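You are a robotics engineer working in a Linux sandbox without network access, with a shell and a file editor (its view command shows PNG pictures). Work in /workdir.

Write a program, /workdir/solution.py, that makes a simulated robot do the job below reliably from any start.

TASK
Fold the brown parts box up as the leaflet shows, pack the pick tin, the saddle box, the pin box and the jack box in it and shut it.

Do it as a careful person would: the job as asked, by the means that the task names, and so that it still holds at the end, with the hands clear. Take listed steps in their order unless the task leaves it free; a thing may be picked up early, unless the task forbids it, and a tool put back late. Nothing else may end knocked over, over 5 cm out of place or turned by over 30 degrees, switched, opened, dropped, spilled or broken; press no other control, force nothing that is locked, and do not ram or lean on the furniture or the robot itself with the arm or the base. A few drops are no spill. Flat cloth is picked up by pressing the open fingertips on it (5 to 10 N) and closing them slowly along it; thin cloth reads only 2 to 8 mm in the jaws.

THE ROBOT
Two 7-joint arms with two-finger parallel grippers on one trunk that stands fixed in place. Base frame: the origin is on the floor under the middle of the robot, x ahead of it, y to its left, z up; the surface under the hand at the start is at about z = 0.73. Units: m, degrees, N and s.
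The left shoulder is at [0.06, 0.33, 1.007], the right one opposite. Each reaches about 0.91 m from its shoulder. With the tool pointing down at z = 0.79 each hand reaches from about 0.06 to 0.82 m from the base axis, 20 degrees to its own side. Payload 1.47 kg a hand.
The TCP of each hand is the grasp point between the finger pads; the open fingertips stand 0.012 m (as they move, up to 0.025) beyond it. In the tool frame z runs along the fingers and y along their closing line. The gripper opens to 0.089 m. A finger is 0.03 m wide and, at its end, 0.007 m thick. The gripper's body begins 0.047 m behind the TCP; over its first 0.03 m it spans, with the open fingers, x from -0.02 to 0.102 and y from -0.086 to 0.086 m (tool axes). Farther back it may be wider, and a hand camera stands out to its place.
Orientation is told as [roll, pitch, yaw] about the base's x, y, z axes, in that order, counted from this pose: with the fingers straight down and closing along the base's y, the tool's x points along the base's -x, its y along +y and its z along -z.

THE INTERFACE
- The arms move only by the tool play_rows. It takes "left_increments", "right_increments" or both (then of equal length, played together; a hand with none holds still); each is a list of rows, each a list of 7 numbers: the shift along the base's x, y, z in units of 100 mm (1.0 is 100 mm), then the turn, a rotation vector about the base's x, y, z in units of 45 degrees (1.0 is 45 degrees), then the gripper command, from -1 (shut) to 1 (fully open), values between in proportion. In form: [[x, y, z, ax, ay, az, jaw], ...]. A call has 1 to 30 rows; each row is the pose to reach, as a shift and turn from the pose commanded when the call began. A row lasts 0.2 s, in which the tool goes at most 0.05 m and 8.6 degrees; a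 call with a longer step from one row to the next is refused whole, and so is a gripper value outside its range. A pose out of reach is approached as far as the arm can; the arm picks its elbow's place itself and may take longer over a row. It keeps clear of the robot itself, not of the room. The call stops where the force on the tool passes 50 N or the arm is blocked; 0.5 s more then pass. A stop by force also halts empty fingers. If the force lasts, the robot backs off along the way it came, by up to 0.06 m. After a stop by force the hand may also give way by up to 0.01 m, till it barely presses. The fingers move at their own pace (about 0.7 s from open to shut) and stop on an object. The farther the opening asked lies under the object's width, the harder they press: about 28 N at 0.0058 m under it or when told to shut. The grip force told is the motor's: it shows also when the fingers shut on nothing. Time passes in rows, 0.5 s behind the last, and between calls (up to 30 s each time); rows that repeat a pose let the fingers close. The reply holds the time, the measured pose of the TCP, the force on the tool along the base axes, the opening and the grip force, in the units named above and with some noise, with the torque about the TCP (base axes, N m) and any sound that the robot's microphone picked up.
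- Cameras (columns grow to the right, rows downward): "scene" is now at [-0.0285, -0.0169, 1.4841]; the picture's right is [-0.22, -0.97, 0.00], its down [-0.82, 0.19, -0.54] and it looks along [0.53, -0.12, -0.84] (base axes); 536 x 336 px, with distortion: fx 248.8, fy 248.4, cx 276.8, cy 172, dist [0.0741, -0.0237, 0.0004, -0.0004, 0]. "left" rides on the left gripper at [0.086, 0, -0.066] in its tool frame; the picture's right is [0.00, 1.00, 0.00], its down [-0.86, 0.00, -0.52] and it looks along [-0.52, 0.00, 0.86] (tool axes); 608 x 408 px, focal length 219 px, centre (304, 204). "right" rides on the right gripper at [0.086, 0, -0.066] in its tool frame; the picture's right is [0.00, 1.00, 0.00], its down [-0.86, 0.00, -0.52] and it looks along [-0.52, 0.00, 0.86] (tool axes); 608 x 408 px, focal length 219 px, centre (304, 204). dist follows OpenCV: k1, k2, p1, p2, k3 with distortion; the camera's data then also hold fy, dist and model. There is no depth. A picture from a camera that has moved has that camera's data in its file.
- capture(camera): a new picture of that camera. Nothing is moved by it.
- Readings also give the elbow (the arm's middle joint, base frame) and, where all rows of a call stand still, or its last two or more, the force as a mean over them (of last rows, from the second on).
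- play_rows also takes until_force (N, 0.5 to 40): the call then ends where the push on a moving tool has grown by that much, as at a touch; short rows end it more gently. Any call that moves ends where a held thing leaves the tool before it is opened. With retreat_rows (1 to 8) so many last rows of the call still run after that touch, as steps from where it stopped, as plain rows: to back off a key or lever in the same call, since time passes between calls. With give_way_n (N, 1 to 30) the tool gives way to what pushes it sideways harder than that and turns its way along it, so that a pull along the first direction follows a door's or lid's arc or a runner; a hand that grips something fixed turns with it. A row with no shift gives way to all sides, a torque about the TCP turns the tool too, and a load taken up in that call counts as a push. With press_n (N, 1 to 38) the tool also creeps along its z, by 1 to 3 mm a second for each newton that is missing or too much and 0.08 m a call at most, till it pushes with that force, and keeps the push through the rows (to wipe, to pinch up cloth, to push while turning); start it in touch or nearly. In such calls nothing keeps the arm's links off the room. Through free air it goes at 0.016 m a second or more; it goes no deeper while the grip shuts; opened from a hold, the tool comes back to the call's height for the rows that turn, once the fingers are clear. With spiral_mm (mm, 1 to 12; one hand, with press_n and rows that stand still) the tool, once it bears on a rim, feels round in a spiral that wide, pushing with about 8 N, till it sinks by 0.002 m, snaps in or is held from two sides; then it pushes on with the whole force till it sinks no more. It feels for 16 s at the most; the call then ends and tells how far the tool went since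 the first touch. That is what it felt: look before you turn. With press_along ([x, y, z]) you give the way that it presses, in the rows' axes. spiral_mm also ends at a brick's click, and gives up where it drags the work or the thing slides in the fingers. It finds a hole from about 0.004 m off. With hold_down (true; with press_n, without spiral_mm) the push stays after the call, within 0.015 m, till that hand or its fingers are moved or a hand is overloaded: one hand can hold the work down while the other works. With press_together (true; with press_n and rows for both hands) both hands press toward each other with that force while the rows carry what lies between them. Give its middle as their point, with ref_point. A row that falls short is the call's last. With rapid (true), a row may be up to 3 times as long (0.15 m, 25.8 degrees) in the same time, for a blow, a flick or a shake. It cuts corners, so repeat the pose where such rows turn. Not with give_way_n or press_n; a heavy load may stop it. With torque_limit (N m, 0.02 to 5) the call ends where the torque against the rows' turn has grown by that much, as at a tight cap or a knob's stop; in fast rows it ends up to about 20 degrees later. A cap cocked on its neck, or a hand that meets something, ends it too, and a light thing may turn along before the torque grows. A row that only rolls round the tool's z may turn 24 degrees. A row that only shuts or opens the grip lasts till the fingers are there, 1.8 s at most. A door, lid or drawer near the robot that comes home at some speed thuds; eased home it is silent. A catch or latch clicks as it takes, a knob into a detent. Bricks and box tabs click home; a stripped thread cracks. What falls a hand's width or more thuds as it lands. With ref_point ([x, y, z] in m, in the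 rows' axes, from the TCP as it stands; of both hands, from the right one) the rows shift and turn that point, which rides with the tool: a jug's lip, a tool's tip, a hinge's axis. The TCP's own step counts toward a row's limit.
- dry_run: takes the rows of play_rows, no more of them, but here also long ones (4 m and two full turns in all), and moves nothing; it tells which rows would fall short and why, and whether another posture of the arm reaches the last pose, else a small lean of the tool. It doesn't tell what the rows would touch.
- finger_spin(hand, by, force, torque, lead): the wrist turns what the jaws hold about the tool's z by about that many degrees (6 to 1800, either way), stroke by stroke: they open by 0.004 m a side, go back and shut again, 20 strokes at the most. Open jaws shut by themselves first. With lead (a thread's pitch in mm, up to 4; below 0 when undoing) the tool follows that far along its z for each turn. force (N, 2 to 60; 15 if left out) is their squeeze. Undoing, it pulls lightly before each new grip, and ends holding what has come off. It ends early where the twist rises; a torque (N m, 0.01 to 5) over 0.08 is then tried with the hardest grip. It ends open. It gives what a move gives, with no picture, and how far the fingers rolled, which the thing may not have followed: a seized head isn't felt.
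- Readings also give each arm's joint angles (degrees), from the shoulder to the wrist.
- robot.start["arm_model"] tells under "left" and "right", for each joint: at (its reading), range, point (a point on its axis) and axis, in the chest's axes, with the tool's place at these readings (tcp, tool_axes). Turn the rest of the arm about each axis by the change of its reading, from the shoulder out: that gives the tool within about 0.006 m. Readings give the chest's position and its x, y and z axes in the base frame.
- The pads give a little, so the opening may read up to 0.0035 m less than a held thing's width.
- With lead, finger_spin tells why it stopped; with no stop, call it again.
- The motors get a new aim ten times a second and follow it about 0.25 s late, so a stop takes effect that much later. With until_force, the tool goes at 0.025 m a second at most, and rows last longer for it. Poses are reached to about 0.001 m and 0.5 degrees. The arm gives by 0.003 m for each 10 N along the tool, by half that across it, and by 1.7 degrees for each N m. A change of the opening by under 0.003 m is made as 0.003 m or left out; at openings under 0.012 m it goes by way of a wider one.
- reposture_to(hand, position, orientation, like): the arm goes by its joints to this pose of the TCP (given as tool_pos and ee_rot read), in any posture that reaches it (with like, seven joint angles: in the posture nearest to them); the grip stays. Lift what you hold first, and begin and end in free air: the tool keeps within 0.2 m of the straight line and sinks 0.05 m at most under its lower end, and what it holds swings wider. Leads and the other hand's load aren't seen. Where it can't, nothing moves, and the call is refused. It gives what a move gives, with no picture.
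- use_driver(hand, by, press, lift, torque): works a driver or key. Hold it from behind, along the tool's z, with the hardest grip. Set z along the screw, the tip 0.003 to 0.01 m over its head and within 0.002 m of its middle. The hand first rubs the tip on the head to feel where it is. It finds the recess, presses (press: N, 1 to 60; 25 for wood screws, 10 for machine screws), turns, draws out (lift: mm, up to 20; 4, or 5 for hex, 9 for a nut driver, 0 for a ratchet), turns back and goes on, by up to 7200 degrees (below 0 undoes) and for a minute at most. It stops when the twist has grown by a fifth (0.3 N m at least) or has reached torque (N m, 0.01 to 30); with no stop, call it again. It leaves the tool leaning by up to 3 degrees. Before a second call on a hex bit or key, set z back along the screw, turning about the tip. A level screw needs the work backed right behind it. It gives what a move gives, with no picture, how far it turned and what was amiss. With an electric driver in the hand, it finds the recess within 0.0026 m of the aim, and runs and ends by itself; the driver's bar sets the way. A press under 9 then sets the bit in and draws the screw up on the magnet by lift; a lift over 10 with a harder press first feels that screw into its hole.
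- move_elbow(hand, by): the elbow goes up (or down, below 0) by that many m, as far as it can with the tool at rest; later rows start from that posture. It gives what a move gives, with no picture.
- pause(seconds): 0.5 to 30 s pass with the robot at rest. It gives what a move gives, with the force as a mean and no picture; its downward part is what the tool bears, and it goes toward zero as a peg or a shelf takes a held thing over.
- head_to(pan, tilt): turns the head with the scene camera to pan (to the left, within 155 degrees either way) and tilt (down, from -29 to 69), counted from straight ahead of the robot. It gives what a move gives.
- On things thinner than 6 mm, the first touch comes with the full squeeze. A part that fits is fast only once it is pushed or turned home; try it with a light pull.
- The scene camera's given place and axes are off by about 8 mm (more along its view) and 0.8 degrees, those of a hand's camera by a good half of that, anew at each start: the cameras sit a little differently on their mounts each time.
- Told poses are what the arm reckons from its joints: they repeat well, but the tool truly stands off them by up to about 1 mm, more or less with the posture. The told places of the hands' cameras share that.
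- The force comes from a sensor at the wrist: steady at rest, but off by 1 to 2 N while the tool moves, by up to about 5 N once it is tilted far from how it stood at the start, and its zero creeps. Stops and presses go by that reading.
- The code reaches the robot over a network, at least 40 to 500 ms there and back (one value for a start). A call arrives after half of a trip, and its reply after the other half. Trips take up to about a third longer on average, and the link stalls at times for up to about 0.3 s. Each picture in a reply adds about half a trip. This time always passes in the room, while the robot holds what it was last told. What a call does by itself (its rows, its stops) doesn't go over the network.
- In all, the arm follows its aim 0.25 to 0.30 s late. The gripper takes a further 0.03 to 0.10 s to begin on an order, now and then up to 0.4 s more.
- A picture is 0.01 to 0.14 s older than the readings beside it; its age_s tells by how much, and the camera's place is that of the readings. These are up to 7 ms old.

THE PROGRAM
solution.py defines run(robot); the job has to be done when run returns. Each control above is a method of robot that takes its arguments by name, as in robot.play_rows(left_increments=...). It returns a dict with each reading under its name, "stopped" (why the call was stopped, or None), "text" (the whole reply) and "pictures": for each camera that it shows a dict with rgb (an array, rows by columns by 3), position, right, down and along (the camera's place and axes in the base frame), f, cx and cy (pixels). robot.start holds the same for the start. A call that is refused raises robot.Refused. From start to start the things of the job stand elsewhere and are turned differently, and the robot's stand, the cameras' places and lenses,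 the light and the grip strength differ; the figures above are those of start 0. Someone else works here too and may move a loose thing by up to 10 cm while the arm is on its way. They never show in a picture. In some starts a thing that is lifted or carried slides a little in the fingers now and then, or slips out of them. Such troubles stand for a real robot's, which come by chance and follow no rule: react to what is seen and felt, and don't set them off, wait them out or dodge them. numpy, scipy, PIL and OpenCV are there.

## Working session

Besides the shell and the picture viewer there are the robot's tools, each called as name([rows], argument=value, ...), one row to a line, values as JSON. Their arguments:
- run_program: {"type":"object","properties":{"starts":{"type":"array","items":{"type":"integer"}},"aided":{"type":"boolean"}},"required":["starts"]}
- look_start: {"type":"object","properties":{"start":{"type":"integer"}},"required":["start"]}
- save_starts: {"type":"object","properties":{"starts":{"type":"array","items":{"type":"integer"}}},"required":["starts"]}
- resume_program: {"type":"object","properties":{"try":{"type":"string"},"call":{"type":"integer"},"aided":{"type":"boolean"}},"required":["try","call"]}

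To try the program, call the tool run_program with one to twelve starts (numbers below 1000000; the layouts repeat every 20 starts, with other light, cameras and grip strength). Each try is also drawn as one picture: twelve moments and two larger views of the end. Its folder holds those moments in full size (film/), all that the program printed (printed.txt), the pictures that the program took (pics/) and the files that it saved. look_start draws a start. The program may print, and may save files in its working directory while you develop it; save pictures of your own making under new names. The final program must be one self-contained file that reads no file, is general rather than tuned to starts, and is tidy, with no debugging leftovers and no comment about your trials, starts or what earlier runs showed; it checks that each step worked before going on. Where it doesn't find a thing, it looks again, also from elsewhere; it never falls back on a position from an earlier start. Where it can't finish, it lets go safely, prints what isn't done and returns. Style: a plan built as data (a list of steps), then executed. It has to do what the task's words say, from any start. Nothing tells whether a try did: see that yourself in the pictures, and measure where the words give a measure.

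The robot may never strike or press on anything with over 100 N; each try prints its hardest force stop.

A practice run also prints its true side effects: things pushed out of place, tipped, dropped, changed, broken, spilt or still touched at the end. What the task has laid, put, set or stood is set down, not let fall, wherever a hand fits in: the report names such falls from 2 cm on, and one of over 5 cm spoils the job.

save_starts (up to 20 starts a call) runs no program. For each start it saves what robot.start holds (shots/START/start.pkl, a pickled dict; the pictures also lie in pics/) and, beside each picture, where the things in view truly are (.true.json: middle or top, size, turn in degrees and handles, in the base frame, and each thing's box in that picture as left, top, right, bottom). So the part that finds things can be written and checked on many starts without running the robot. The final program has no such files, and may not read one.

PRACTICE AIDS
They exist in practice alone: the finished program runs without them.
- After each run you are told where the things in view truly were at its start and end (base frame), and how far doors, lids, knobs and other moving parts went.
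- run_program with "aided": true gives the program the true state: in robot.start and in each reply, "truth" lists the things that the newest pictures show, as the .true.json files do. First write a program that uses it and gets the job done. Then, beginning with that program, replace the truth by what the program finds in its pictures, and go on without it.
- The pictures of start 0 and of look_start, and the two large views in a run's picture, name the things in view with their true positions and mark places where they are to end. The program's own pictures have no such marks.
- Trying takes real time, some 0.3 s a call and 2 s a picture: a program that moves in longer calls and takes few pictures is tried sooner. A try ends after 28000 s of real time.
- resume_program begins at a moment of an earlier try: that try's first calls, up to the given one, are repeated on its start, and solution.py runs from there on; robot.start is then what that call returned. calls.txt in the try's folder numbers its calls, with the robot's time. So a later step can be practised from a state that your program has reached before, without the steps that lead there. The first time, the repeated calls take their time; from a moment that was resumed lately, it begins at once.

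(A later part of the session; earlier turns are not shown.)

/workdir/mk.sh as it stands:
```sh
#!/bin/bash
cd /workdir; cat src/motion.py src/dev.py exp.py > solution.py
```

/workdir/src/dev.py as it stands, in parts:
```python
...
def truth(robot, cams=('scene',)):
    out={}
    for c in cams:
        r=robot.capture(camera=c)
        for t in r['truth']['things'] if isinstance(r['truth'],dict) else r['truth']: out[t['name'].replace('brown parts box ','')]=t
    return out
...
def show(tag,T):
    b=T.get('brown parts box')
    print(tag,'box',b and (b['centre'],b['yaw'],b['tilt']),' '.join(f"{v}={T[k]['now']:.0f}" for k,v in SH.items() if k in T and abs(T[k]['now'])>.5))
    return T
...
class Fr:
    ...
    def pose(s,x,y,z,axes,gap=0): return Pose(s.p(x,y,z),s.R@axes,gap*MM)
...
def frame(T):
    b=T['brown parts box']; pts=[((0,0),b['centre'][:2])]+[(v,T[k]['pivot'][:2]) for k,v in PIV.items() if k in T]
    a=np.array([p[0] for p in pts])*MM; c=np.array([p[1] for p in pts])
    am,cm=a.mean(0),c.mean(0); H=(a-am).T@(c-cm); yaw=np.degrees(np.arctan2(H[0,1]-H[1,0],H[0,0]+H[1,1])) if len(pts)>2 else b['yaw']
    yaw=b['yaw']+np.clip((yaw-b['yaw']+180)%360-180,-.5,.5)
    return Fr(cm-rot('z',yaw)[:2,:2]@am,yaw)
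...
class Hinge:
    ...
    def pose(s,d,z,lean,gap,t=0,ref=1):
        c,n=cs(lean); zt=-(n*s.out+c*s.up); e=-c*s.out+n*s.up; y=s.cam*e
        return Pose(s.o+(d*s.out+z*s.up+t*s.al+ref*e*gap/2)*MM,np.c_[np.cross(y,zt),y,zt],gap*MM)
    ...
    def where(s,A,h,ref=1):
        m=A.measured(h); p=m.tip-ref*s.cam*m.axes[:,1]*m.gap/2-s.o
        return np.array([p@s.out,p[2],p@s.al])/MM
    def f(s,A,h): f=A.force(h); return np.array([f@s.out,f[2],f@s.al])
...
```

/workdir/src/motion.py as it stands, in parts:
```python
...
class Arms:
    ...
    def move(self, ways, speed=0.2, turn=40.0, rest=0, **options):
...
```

resume_program(try="028_start0", call=117, aided=true)

```text
start 0: the program ran to its end; ended at 217 s after 22 calls; force stops 4, the hardest at 63 N; side effects: parts box inner is still touched; picture: runs/029_start0/film.png
truly, at the start (base frame, m): brown parts box middle [0.424, 0.0, 0.731], turned -104.0 degrees; pick tin middle [0.458, -0.197, 0.738], turned 12.0 degrees; brown parts box inside top [0.425, -0.001, 0.733], turned -104.0 degrees; saddle box middle [0.362, -0.173, 0.738], turned 10.0 degrees; pin box middle [0.55, -0.21, 0.738], turned -13.0 degrees; jack box middle [0.416, -0.293, 0.739], turned -17.0 degrees; brown parts box left side middle [0.45, 0.108, 0.731], turned to 0.0 degrees (shut 90.0, open 0.0); brown parts box left back ear middle [0.541, 0.085, 0.731], turned to 0.0 degrees (shut 90.0, open 0.0); brown parts box back wall middle [0.515, -0.022, 0.731], turned to -0.0 degrees (shut 90.0, open 0.0); brown parts box left front ear middle [0.358, 0.13, 0.731], turned to -0.0 degrees (shut 90.0, open 0.0); brown parts box front wall middle [0.332, 0.022, 0.731], turned to -0.0 degrees (shut 90.0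, open 0.0); brown parts box wall top middle [0.305, 0.029, 0.731], turned to -0.0 degrees (shut 90.0, open 0.0); thumb nut middle [0.508, -0.572, 0.896], turned -90.0 degrees; brown parts box left lid wing middle [0.627, 0.053, 0.731], turned to 0.0 degrees (shut 90.0, open 0.0); brown parts box lid middle [0.601, -0.044, 0.731], turned to -0.0 degrees (shut 90.0, open 0.0); brown parts box right side middle [0.397, -0.108, 0.731], turned to 0.0 degrees (shut 90.0, open 0.0)
truly, at the end (base frame, m): brown parts box middle [0.454, 0.032, 0.732], turned -1.0 degrees; brown parts box inside top [0.454, 0.034, 0.733], turned -1.0 degrees; saddle box middle [0.33, -0.341, 0.738], turned 0.0 degrees; pin box middle [0.419, -0.401, 0.738], turned 0.0 degrees; jack box middle [0.416, -0.293, 0.739], turned -17.0 degrees; brown parts box left front ear middle [0.393, -0.035, 0.758], turned to 83.4 degrees (shut 90.0, open 0.0); brown parts box wall top middle [0.451, -0.073, 0.763], turned to 100.6 degrees (shut 90.0, open 0.0); brown parts box inner wall middle [0.452, -0.05, 0.777], turned to 14.4 degrees (shut 90.0, open 0.0); brown parts box front wall middle [0.452, -0.056, 0.746], turned to 37.1 degrees (shut 90.0, open 0.0); brown parts box right front ear middle [0.511, -0.038, 0.758], turned to 83.8 degrees (shut 90.0, open 0.0); brown parts box left side middle [0.366, 0.034, 0.756], turned to 86.8 degrees (shut 90.0, open 0.0); brown parts box left back ear middle [0.393, 0.108, 0.758], turned to 70.8 degrees (shut 90.0, open 0.0); brown parts box right back ear middle [0.518, 0.107, 0.758], turned to 68.5 degrees (shut 90.0, open 0.0); brown parts box right side middle [0.541, 0.03, 0.756], turned to 86.6 degrees (shut 90.0, open 0.0); brown parts box back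 wall middle [0.456, 0.126, 0.732], turned to -0.2 degrees (shut 90.0, open 0.0); brown parts box lid middle [0.457, 0.215, 0.732], turned to 0.0 degrees (shut 90.0, open 0.0)
truly, parts that move: brown parts box left side turns from 90 (shut) to 0 (open) degrees: 0 at the start, 0 to 86.8 on the way, 86.8 at the end; brown parts box left back ear turns from 90 (shut) to 0 (open) degrees: 0 at the start, 0 to 71.2 on the way, 70.8 at the end; brown parts box back wall turns from 90 (shut) to 0 (open) degrees: -0 at the start, -0.2 to 0.1 on the way, -0.2 at the end; brown parts box left front ear turns from 90 (shut) to 0 (open) degrees: -0 at the start, -0 to 134.9 on the way, 83.4 at the end; brown parts box front wall turns from 90 (shut) to 0 (open) degrees: -0 at the start, -0 to 95.4 on the way, 37.1 at the end; brown parts box wall top turns from 90 (shut) to 0 (open) degrees: -0 at the start, -0 to 100.6 on the way, 100.6 at the end; brown parts box left lid wing turns from 90 (shut) to 0 (open) degrees: 0 at the start, 0 to 0.3 on the way, 0.3 at the end; brown parts box lid turns from 90 (shut) to 0 (open) degrees: -0 at the start, -0.1 to -0 on the way, 0 at the end
731], -1.0, 0) LS=69 RS=68 LFE=109 RFE=109 LBE=71 RBE=69 FW=82 WT=62 IW=15
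(-38, 55)  [ 14.8  36.6 -45.3] [-2.4  9.9 -2.1] 45.6 
 box ([0.453, 0.003, 0.731], -1.0, 0) LS=73 RS=73 LFE=123 RFE=124 LBE=71 RBE=69 FW=90 WT=62 IW=15
(-37, 46)  [ 13.4  35.5 -44.5] [-3.6 17.3 -3.1] 43.2 
 box ([0.453, -0.001, 0.731], -1.0, 0) LS=80 RS=80 LFE=135 RFE=136 LBE=71 RBE=69 FW=95 WT=64 IW=16
STOP 208 stopped in row 1 (right hand): the held thing left the tool; the commanded pose is now the measured one
(-35, 38) stopped in row 1 (right hand): the held thing left the tool; the comma [ 10.3  40.5 -43.7] [ 0.3  5.1 -0.9] 38.7 
 box ([0.454, 0.001, 0.731], -1.0, 0) LS=80 RS=80 LFE=132 RFE=132 LBE=71 RBE=69 FW=95 WT=64 IW=15
STOP 210 stopped in row 4 (right hand): the force on the tool passed its limit at 63 N (the readings are from after the stop); the commanded pose is now the me
(-25, 26) stopped in row 4 (right hand): the force on the tool passed its limit  [  3.3  49.2 -41.9] [1.4 8.1 0.1] 26.8 
 box ([0.455, 0.008, 0.731], -1.0, 0) LS=79 RS=79 LFE=124 RFE=124 LBE=71 RBE=68 FW=95 WT=61 IW=15
STOP 211 stopped in row 5 (right hand): the force on the tool passed its limit at 60 N (the readings are from after the stop); the commanded pose is now the me
(-17, 22) stopped in row 5 (right hand): the force on the tool passed its limit  [ -3.9  54.9 -39.9] [-0.   4.5  1.4] 14.8 
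 box ([0.456, 0.009, 0.731], 0.0, 0) LS=80 RS=80 LFE=119 RFE=118 LBE=71 RBE=68 FW=94 WT=62 IW=13
STOP 213 stopped in row 6 (right hand): the force on the tool passed its limit at 60 N (the readings are from after the stop); the commanded pose is now the me
(-10, 21) stopped in row 6 (right hand): the force on the tool passed its limit  [  1.3  53.4 -37.6] [-0.2  6.4  1.1] 8.5 
 box ([0.458, 0.011, 0.731], 0.0, 0) LS=86 RS=86 LFE=104 RFE=103 LBE=71 RBE=68 FW=88 WT=79 IW=8
STOP 215 stopped in row 5 (right hand): the force on the tool passed its limit at 58 N (the readings are from after the stop); the commanded pose is now the me
(-7, 21) stopped in row 5 (right hand): the force on the tool passed its limit  [  3.1  54.3 -35.8] [ 0.3  6.6 -0.7] 2.0 
 box ([0.46, 0.013, 0.731], 0.0, 0) LS=86 RS=86 LFE=89 RFE=89 LBE=71 RBE=68 FW=80 WT=79 IW=8
["right joints allow a turn about the tool's z of", 'stops so far', 'stopped in row 5 (right hand)']
open  [ 31.6  20.4 -44.6] [ 2.   8.2 -0.7] 32.4 
 box ([0.454, 0.032, 0.732], -1.0, 0) LS=87 RS=87 LFE=84 RFE=84 LBE=71 RBE=68 FW=37 WT=101 IW=14
time 13.891640424728394
```

```bash
cd /workdir
cat > exp.py <<'E'
def run(robot):
    A=Arms(robot); t0=time.time()
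    F=frame(truth(robot))
    H={L:Hinge(F,(-86.5,0),(-1,0),cam=1),R:Hinge(F,(86.5,0),(1,0),cam=-1)}
    def P(h,d,z,l=15): return H[h].pose(d,z,l,0,ref=0)
    path=[(12,34),(-10,35),(-24,32)]
    for deep,wait in ((6,0),(6,8),(11,0),(11,8),(16,0),(16,8),(19,3)):
        A.move({h:[P(h,*p) for p in path+[(-29,28),(-29-.62*deep,28-.79*deep)]] for h in H},speed=.06)
        if wait: robot.pause(seconds=wait)
        T=truth(robot); print(deep,wait,H[L].where(A,L,0),H[L].f(A,L),H[R].f(A,R),T['left side']['now'],T['right side']['now'],end=' -> ')
        A.move({h:[P(h,*p) for p in path[::-1]+[(40,30)]] for h in H},speed=.08)
        T=truth(robot); print(T['left side']['now'],T['right side']['now'])
    robot.pause(seconds=30); show('later',truth(robot))
E
./mk.sh
```

```text
(no output)
```

resume_program(try="020_start0", call=57, aided=true)

```text
start 0: the program ran to its end; ended at 192 s after 35 calls; force stops 0; side effects: none; picture: runs/030_start0/film.png
truly, at the start (base frame, m): brown parts box middle [0.424, 0.0, 0.731], turned -104.0 degrees; pick tin middle [0.458, -0.197, 0.738], turned 12.0 degrees; brown parts box inside top [0.425, -0.001, 0.733], turned -104.0 degrees; saddle box middle [0.362, -0.173, 0.738], turned 10.0 degrees; pin box middle [0.55, -0.21, 0.738], turned -13.0 degrees; jack box middle [0.416, -0.293, 0.739], turned -17.0 degrees; brown parts box left side middle [0.45, 0.108, 0.731], turned to 0.0 degrees (shut 90.0, open 0.0); brown parts box left back ear middle [0.541, 0.085, 0.731], turned to 0.0 degrees (shut 90.0, open 0.0); brown parts box back wall middle [0.515, -0.022, 0.731], turned to -0.0 degrees (shut 90.0, open 0.0); brown parts box left front ear middle [0.358, 0.13, 0.731], turned to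 -0.0 degrees (shut 90.0, open 0.0); brown parts box front wall middle [0.332, 0.022, 0.731], turned to -0.0 degrees (shut 90.0, open 0.0); brown parts box wall top middle [0.305, 0.029, 0.731], turned to -0.0 degrees (shut 90.0, open 0.0); thumb nut middle [0.508, -0.572, 0.896], turned -90.0 degrees; brown parts box left lid wing middle [0.627, 0.053, 0.731], turned to 0.0 degrees (shut 90.0, open 0.0); brown parts box lid middle [0.601, -0.044, 0.731], turned to -0.0 degrees (shut 90.0, open 0.0); brown parts box right side middle [0.397, -0.108, 0.731], turned to 0.0 degrees (shut 90.0, open 0.0)
truly, at the end (base frame, m): brown parts box middle [0.429, 0.021, 0.732], turned -90.0 degrees; pick tin middle [0.329, -0.421, 0.738], turned 0.0 degrees; brown parts box inside top [0.431, 0.021, 0.733], turned -90.0 degrees; saddle box middle [0.33, -0.341, 0.738], turned 0.0 degrees; pin box middle [0.419, -0.401, 0.738], turned 0.0 degrees; jack box middle [0.416, -0.293, 0.739], turned -17.0 degrees; brown parts box left side middle [0.43, 0.105, 0.756], turned to 95.5 degrees (shut 90.0, open 0.0); brown parts box right side middle [0.429, -0.063, 0.756], turned to 95.8 degrees (shut 90.0, open 0.0); brown parts box right front ear middle [0.34, -0.081, 0.758], turned to -39.1 degrees (shut 90.0, open 0.0); brown parts box left front ear middle [0.341, 0.124, 0.758], turned to -38.2 degrees (shut 90.0, open 0.0); brown parts box left back ear middle [0.517, 0.121, 0.758], turned to -38.4 degrees (shut 90.0, open 0.0); brown parts box right back ear middle [0.516, -0.081, 0.758], turned to -39.3 degrees (shut 90.0, open 0.0); brown parts box front wall middle [0.336, 0.022, 0.732], turned to 0.2 degrees (shut 90.0, open 0.0); brown parts box back wall middle [0.523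, 0.02, 0.732], turned to -0.0 degrees (shut 90.0, open 0.0); brown parts box wall top middle [0.308, 0.022, 0.732], turned to 0.0 degrees (shut 90.0, open 0.0); brown parts box left lid wing middle [0.615, 0.12, 0.732], turned to 0.1 degrees (shut 90.0, open 0.0)
truly, parts that move: brown parts box left side turns from 90 (shut) to 0 (open) degrees: 0 at the start, 0 to 161.1 on the way, 95.5 at the end; brown parts box left back ear turns from 90 (shut) to 0 (open) degrees: 0 at the start, -73.4 to 0 on the way, -38.4 at the end; brown parts box back wall turns from 90 (shut) to 0 (open) degrees: -0 at the start, -0 to 0.2 on the way, -0 at the end; brown parts box left front ear turns from 90 (shut) to 0 (open) degrees: -0 at the start, -73.1 to -0 on the way, -38.2 at the end; brown parts box front wall turns from 90 (shut) to 0 (open) degrees: -0 at the start, -0 to 0.2 on the way, 0.2 at the end; brown parts box wall top turns from 90 (shut) to 0 (open) degrees: -0 at the start, -0 to -0 on the way, 0 at the end; brown parts box left lid wing turns from 90 (shut) to 0 (open) degrees: 0 at the start, 0 to 0.1 on the way, 0.1 at the end; brown parts box lid turns from 90 (shut) to 0 (open) degrees: -0 at the start, -0 to -0 on the way, -0 at the end
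6 0 [-28.1  26.9  -0.9] [11.6 10.8  2.9] [12.1 11.9 -3. ] 140.6 140.6 -> 59.9 75.0
6 8 [-28.6  27.8  -1.7] [11.2 10.2  2.2] [11.  11.5 -3.3] 145.6 145.3 -> 69.0 86.1
11 0 [-30.6  26.   -1.9] [13.1 15.8  3.8] [14.3 17.4 -5.7] 144.5 144.3 -> 86.3 86.2
11 8 [-30.9  25.8  -1.5] [13.1 16.2  5.2] [14.9 17.3 -5.3] 150.7 150.8 -> 89.6 89.6
16 0 [-32.1  23.4  -1.9] [18.2 19.8  5.3] [18.7 22.1 -7. ] 148.3 148.5 -> 89.6 89.6
16 8 [-32.2  23.2  -2. ] [17.6 19.3  4.9] [18.1 21.4 -6.7] 158.7 159.3 -> 94.2 94.5
19 3 [-34.8  21.   -1.1] [16.  19.   5.3] [17.9 21.4 -6.7] 161.1 161.3 -> 95.5 95.8
later box ([0.429, 0.021, 0.732], -90.0, 0) LS=96 RS=96 LFE=-38 RFE=-39 LBE=-38 RBE=-39
```

```bash
cd /workdir && cat src/motion.py
```

```text
import numpy as np
import cv2
from scipy.spatial.transform import Rotation as Rot

MM = 1e-3
DOWN = np.diag([-1.0, 1.0, -1.0])
FULL = 0.0889
TABLE = 0.73


def rot(axis, deg):
    return Rot.from_euler(axis, deg, degrees=True).as_matrix()


def tip_length(gap):
    side = 0.03547 - (FULL - gap) / 2
    return 0.012 + np.sqrt(0.055 ** 2 - side ** 2) - 0.04204


class Pose:
    """A hand's pose: the point between the fingers' ends, the tool's axes and the opening."""

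    def __init__(self, tip, axes, gap):
        self.tip, self.axes, self.gap = np.array(tip, float), np.array(axes, float), float(gap)

    @property
    def tcp(self):
        return self.tip - self.axes[:, 2] * tip_length(self.gap)

    def shifted(self, by):
        return Pose(self.tip + by, self.axes, self.gap)

    def opened(self, gap):
        return Pose(self.tip, self.axes, gap)

    def toward(self, other, part):
        turn = Rot.from_matrix(other.axes @ self.axes.T).as_rotvec()
        return Pose(self.tip + part * (other.tip - self.tip), Rot.from_rotvec(part * turn).as_matrix() @ self.axes,
                    self.gap + part * (other.gap - self.gap))


def angle_between(a, b):
    return np.degrees(Rot.from_matrix(a @ b.T).magnitude())


class Chain:
    """One arm's kinematics, in the base frame."""

    def __init__(self, model, chest, chest_axes):
        self.zero, self.limits = np.radians(model["at"]), np.radians(model["range"])
        self.points = chest + np.array(model["point"]) @ chest_axes
        self.spin = np.array(model["axis"]) @ chest_axes
        self.spin /= np.linalg.norm(self.spin, axis=1)[:, None]
        self.tcp = chest + np.array(model["tcp"]) @ chest_axes
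        self.axes = Rot.from_matrix((np.array(model["tool_axes"]) @ chest_axes).T).as_matrix()

    def forward(self, q):
        turns = Rot.from_rotvec(self.spin * (q - self.zero)[:, None]).as_matrix()
        r, t, points, spins = np.eye(3), np.zeros(3), [], []
        for turn, point, spin in zip(turns, self.points, self.spin):
            points.append(r @ point + t)
            spins.append(r @ spin)
            r, t = r @ turn, t + r @ (point - turn @ point)
        return r @ self.tcp + t, r @ self.axes, np.array(points), np.array(spins)

    def solve(self, pose, q, rest, margin=0.1):
        """Joint angles that reach the pose, drawn toward the rest posture; None if there are none near q."""
        weight = np.array([0.3, 0.3, 1.0, 0.0, 0.3, 0.1, 0.02])
        for step in range(80):
            tcp, axes, points, spins = self.forward(q)
            error = np.r_[pose.tcp - tcp, 0.3 * Rot.from_matrix(pose.axes @ axes.T).as_rotvec()]
            if step > 25 and np.linalg.norm(error) < 5e-4:
                return q
            jac = np.vstack([np.cross(spins, tcp - points).T, 0.3 * spins.T])
            inverse = jac.T @ np.linalg.inv(jac @ jac.T + 1e-4 * np.eye(6))
            change = inverse @ error + (step < 25) * 0.5 * (np.eye(7) - inverse @ jac) @ (weight * (rest - q))
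            change *= min(1.0, 0.4 / (np.abs(change).max() + 1e-9))
            q = np.clip(q + change, self.limits[:, 0] + margin, self.limits[:, 1] - margin)
        return None

    def posture(self, pose):
        """An elbow-up posture with a straight forearm and the last joint well inside its range."""
        reach = pose.tcp - 0.25 * pose.axes[:, 2] - self.points[0]
        swing = np.arctan2(reach[1], reach[0]) * self.spin[0, 2]
        rest = np.r_[swing, np.radians([15, 0, 115, 0, 60, 0])]
        best = None
        for roll in (0, 2, -2):
            for bend in (1, -0.6):
                q = self.solve(pose, np.r_[rest[:5], bend, roll], rest)
                if q is not None:
                    cost = np.sum(np.array([0.3, 0.3, 1, 0, 0.5, 0.1, 0.1]) * (q - rest) ** 2)
                    if best is None or cost < best[0]:
                        best = cost, q
        return None if best is None else np.degrees(best[1])


class Arms:
    def __init__(self, robot):
        self.robot, self.last = robot, robot.start
        chest, chest_axes = np.array(self.last["chest position"]), np.array(self.last["chest axes"])
        self.chain = {h: Chain(m, chest, chest_axes) for h, m in self.last["arm_model"].items()}
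        self.aim = {h: self.measured(h) for h in ("left", "right")}

    def measured(self, hand, gap=None):
        axes = Rot.from_euler("xyz", self.last[hand + "_ee_rot"], degrees=True).as_matrix() @ DOWN
        gap = min(FULL, max(0.0, self.last[hand + "_opening"])) if gap is None else gap
        return Pose(np.array(self.last[hand + "_tool_pos"]) + axes[:, 2] * tip_length(gap), axes, gap)

    def force(self, hand):
        return np.array(self.last[hand + "_ft_force"])

    def rows(self, hand, poses):
        base = self.aim[hand]
        return [[*map(float, (p.tcp - base.tcp) * 10),
                 *map(float, Rot.from_matrix(p.axes @ base.axes.T).as_rotvec(degrees=True) / 45),
                 float(np.clip(2 * p.gap / FULL - 1, -1, 1))] for p in poses]

    def play(self, poses, **options):
        count = len(next(iter(poses.values())))
        for first in range(0, count, 30):
            part = {h: p[first:first + 30] for h, p in poses.items()}
            self.last = self.robot.play_rows(**{h + "_increments": self.rows(h, p) for h, p in part.items()}, **options)
            short = [v for k, v in self.last.items() if "out of reach" in k]
            why = self.last["stopped"] or (short[0] if short else None)
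            for h, p in part.items():
                self.aim[h] = self.measured(h, p[-1].gap) if why or "press_n" in options else p[-1]
            if why and ("until_force" not in options or short):
                print("STOP", round(self.last["time_s"]), why[:150])
            if why:
                break
        return why

    def move(self, ways, speed=0.2, turn=40.0, rest=0, **options):
        ways = {h: w if isinstance(w, list) else [w] for h, w in ways.items()}
        length = max(len(w) for w in ways.values())
        ways = {h: [self.aim[h]] + w + [w[-1]] * (length - len(w)) for h, w in ways.items()}
        poses = {h: [] for h in ways}
        for i in range(length):
            seconds = max(max(np.linalg.norm(w[i + 1].tcp - w[i].tcp) / speed, np.linalg.norm(w[i + 1].tip - w[i].tip) / speed,
                              angle_between(w[i + 1].axes, w[i].axes) / turn,
                              abs(w[i + 1].gap - w[i].gap) / 0.1) for w in ways.values())
            n = max(1, int(np.ceil(seconds / 0.2 - 1e-6)))
            for h, w in ways.items():
                poses[h] += [w[i].toward(w[i + 1], (k + 1) / n) for k in range(n)]
        return self.play({h: p + [p[-1]] * rest for h, p in poses.items()}, **options)

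    def jump(self, hand, pose, like=None):
        angles = Rot.from_matrix(pose.axes @ DOWN).as_euler("xyz", degrees=True)
        tcp = pose.opened(self.aim[hand].gap).tcp
        like = self.chain[hand].posture(pose) if like is None else like
        more = {} if like is None else {"like": [float(v) for v in like]}
        self.last = self.robot.reposture_to(hand=hand, position=[float(v) for v in tcp], orientation=[float(v) for v in angles], **more)
        self.aim[hand] = self.measured(hand, self.aim[hand].gap)

    def turn_of(self, hand, axes):
        """The tool's turn about the vertical, counted within the range that this arm's wrist has."""
        x, y, z, w = Rot.from_matrix(axes @ DOWN).as_quat()
        low = -50 if hand == "left" else -310
        return (np.degrees(2 * np.arctan2(z, w)) - low) % 360 + low

    def way(self, hand, pose, height):
        """Waypoints up to a height, across with the wrist turning the way that it can, and down to the pose."""
        now = self.aim[hand]
        high = [Pose([*p.tip[:2], max(p.tip[2], TABLE + height)], p.axes, p.gap) for p in (now, pose)]
        turns = [self.turn_of(hand, p.axes) for p in high]
        leans = [Pose(p.tip, p.axes @ DOWN @ rot("z", -t), p.gap) for p, t in zip(high, turns)]
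        across = []
        for part in (0.25, 0.5, 0.75, 1.0):
            p = leans[0].toward(leans[1], part)
            across.append(Pose(p.tip, p.axes @ rot("z", turns[0] + part * (turns[1] - turns[0])) @ DOWN, p.gap))
        return [high[0], high[0]] + across + [across[-1], high[1].toward(pose, 0.5), high[1].toward(pose, 0.8), pose]

    def go(self, poses, height=0.1):
        return self.move({h: self.way(h, p, height) for h, p in poses.items()}, speed=0.24, turn=42)
```

```bash
cd /workdir && cat src/dev.py && echo ------- && cat exp.py && cat mk.sh && ls runs | tail -30
```

```text
import pickle, time
np.set_printoptions(precision=1, suppress=True, linewidth=200)
L,R='left','right'
OTHER={L:R,R:L}
def truth(robot, cams=('scene',)):
    out={}
    for c in cams:
        r=robot.capture(camera=c)
        for t in r['truth']['things'] if isinstance(r['truth'],dict) else r['truth']: out[t['name'].replace('brown parts box ','')]=t
    return out
SH={'left side':'LS','right side':'RS','left front ear':'LFE','right front ear':'RFE','left back ear':'LBE','right back ear':'RBE','front wall':'FW','wall top':'WT','inner wall':'IW','back wall':'BW','lid':'LID','left lid wing':'LW','right lid wing':'RW','lid flap':'FL'}
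def show(tag,T):
    b=T.get('brown parts box')
    print(tag,'box',b and (b['centre'],b['yaw'],b['tilt']),' '.join(f"{v}={T[k]['now']:.0f}" for k,v in SH.items() if k in T and abs(T[k]['now'])>.5))
    return T
PIV={'left side':(-86.5,0),'right side':(86.5,0),'back wall':(0,69.1),'front wall':(0,-69.1)}
class Fr:
    def __init__(s,xy,yaw): s.o=np.array([xy[0],xy[1],.73]); s.yaw=yaw; s.R=rot('z',yaw)
    def p(s,x,y,z): return s.o+s.R@np.array([x,y,z])*MM
    def pose(s,x,y,z,axes,gap=0): return Pose(s.p(x,y,z),s.R@axes,gap*MM)
    def inv(s,p): return s.R.T@(p-s.o)/MM
def frame(T):
    b=T['brown parts box']; pts=[((0,0),b['centre'][:2])]+[(v,T[k]['pivot'][:2]) for k,v in PIV.items() if k in T]
    a=np.array([p[0] for p in pts])*MM; c=np.array([p[1] for p in pts])
    am,cm=a.mean(0),c.mean(0); H=(a-am).T@(c-cm); yaw=np.degrees(np.arctan2(H[0,1]-H[1,0],H[0,0]+H[1,1])) if len(pts)>2 else b['yaw']
    yaw=b['yaw']+np.clip((yaw-b['yaw']+180)%360-180,-.5,.5)
    return Fr(cm-rot('z',yaw)[:2,:2]@am,yaw)
def cs(a): return np.cos(np.radians(a)),np.sin(np.radians(a))
def down(yaw,lean=0,toward=0):
    "tool yaw; body leans by lean toward the direction toward"
    return rot('z',toward)@rot('y',lean)@rot('z',yaw-toward)@DOWN
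class Hinge:
    def __init__(s,F,at,out,cam=1):
        s.o=F.p(*at,0); s.out=F.R@np.array([*out,0.]); s.up=np.array([0,0,1.]); s.al=np.cross(s.up,s.out); s.cam=cam
    def pose(s,d,z,lean,gap,t=0,ref=1):
        c,n=cs(lean); zt=-(n*s.out+c*s.up); e=-c*s.out+n*s.up; y=s.cam*e
        return Pose(s.o+(d*s.out+z*s.up+t*s.al+ref*e*gap/2)*MM,np.c_[np.cross(y,zt),y,zt],gap*MM)
    def at(s,a,gap,r=22,t=0): return s.pose(r*cs(a)[0],1.5+r*cs(a)[1],90-a,gap,t,ref=0)
    def where(s,A,h,ref=1):
        m=A.measured(h); p=m.tip-ref*s.cam*m.axes[:,1]*m.gap/2-s.o
        return np.array([p@s.out,p[2],p@s.al])/MM
    def f(s,A,h): f=A.force(h); return np.array([f@s.out,f[2],f@s.al])
    def pr(s,A,h,tag,ref=1): print(tag,(A.last['stopped'] or '')[:70],s.where(A,h,ref),s.f(A,h),round(A.last[h+'_opening']*1e3,1),[v for k,v in A.last.items() if 'sound' in k or 'hear' in k] or '')
HOME={L:Pose([.40,.33,.90],down(180),FULL),R:Pose([.40,-.33,.90],down(-180),FULL)}
def home(A,*hands): A.go({h:HOME[h] for h in hands},.15)
def hold(A,h,F,x,y,toward,yaw=None,lean=25,deep=11):
    ax=down(toward+180 if yaw is None else yaw,lean,toward)
    A.go({h:F.pose(x,y,14,ax)}); 
    A.move({h:[F.pose(x,y,9,ax),F.pose(x,y,9-deep,ax)]},speed=.03); print('hold',F.inv(A.measured(h).tip),F.R.T@A.force(h))
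def lift(A,h,H,w=49.5,t=0):
    l0=5; g=50
    A.go({h:H.pose(w+6,20,l0,g,t)},.08); A.move({h:[H.pose(w+6,8,l0,g,t),H.pose(w+6,-2,l0,g,t)]},speed=.04); z0=H.where(A,h)[1]; H.pr(A,h,'table')
    A.move({h:[H.pose(w+4,z0,l0,g,t),H.pose(w-9,z0,l0,g,t)]},speed=.03); H.pr(A,h,'load')
    e=w+1.5
    def arc(a,r,lean,gap,under=1.2): return H.pose(e-w+r*cs(a)[0]+under*cs(a)[1],z0+1.2+r*cs(a)[1]-under*cs(a)[0],lean,gap,t)
    A.move({h:[arc(a,w-9.5,l0+a*.8,g) for a in (6,12,18,24,30,36,42)]},speed=.04); H.pr(A,h,'lift')
    A.move({h:[arc(42,w+8.5,38,g),H.pose(e+6,z0+5.4,38,24,t)]},speed=.06)
    A.move({h:H.pose(e-12,z0+5.4,38,24,t)},speed=.04); H.pr(A,h,'in')
    return arc
def side(A,h,H):
    arc=lift(A,h,H)
    A.move({h:[arc(a,r,l,24,1.5) for a,r,l in ((25,36,38),(40,30,38),(55,25,35),(70,22,20))]},speed=.04)
    A.move({h:H.at(70,0)},rest=1); H.pr(A,h,'grip')
def drag(A,h,F,G):
    p=A.aim[h]; way=[]
    for u in np.linspace(0,1,9)[1:]:
        Q=rot('z',u*(G.yaw-F.yaw)); way.append(Pose(F.o+u*(G.o-F.o)+Q@(p.tip-F.o),Q@p.axes,p.gap))
    A.move({h:way},speed=.1,turn=30)
def ears(A,h,F,sy,lean=15,top=138):
    ax=down(90*sy+180,lean,90*sy)
    for sx in (-1,1):
        def pin(a,r,far):
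            c,n=cs(a); return F.pose(sx*(93-r*n*.95+(-13 if far else 13)),sy*(65.6+r*c+11),16,ax)
        A.go({h:pin(-28,45,0)},.075)
        way=[pin(a,44,0) for a in (0,30,60,85)]+[pin(a,36,1) for a in (100,120,top)]
        A.move({h:way},speed=.07); print('ear',F.inv(A.measured(h).tip),F.R.T@A.force(h)); show('',truth(A.robot))
        A.move({h:way[-2:-5:-1]},speed=.1)
def tips(H,inner,outer,t=0):
    "pose from the inner corners of both fingers' ends (d,z)"
    i,o=np.array(inner,float),np.array(outer,float); v=i-o
    return H.pose(*o,np.degrees(np.arctan2(v[1],-v[0])),np.hypot(*v),t)
_play=Arms.play; LOG=[]
def play(self,*a,**k):
    r=_play(self,*a,**k); LOG.append((self.last['time_s'],{h:(p.tip,p.axes,p.gap) for h,p in self.aim.items()})); pickle.dump(LOG,open('aims.pkl','wb')); return r
Arms.play=play
def resume(A,run):
    LOG[:]=[e for e in pickle.load(open(f'/workdir/runs/{run}/aims.pkl','rb')) if e[0]<=A.last['time_s']+.3]
    A.aim={h:Pose(*v) for h,v in LOG[-1][1].items()}
def u(a): return np.array(cs(a))
def chain(fw,wt,iw,r): return np.array([0,1.5])+49*u(fw)+6.9*u(fw+wt)+r*u(fw+wt+iw)
-------
def run(robot):
    A=Arms(robot); t0=time.time()
    F=frame(truth(robot))
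    H={L:Hinge(F,(-86.5,0),(-1,0),cam=1),R:Hinge(F,(86.5,0),(1,0),cam=-1)}
    def P(h,d,z,l=15): return H[h].pose(d,z,l,0,ref=0)
    path=[(12,34),(-10,35),(-24,32)]
    for deep,wait in ((6,0),(6,8),(11,0),(11,8),(16,0),(16,8),(19,3)):
        A.move({h:[P(h,*p) for p in path+[(-29,28),(-29-.62*deep,28-.79*deep)]] for h in H},speed=.06)
        if wait: robot.pause(seconds=wait)
        T=truth(robot); print(deep,wait,H[L].where(A,L,0),H[L].f(A,L),H[R].f(A,R),T['left side']['now'],T['right side']['now'],end=' -> ')
        A.move({h:[P(h,*p) for p in path[::-1]+[(40,30)]] for h in H},speed=.08)
        T=truth(robot); print(T['left side']['now'],T['right side']['now'])
    robot.pause(seconds=30); show('later',truth(robot))
#!/bin/bash
cd /workdir; cat src/motion.py src/dev.py exp.py > solution.py
002_start0
003_start0
004_start0
005_start0
006_start0
007_start0
008_start0
009_start0
010_start0
011_start0
012_start0
013_start0
014_start0
015_start0
016_start0
017_start0
018_start0
019_start0
020_start0
021_start0
022_start0
023_start0
024_start0
025_start0
026_start0
027_start0
028_start0
029_start0
030_start0
```

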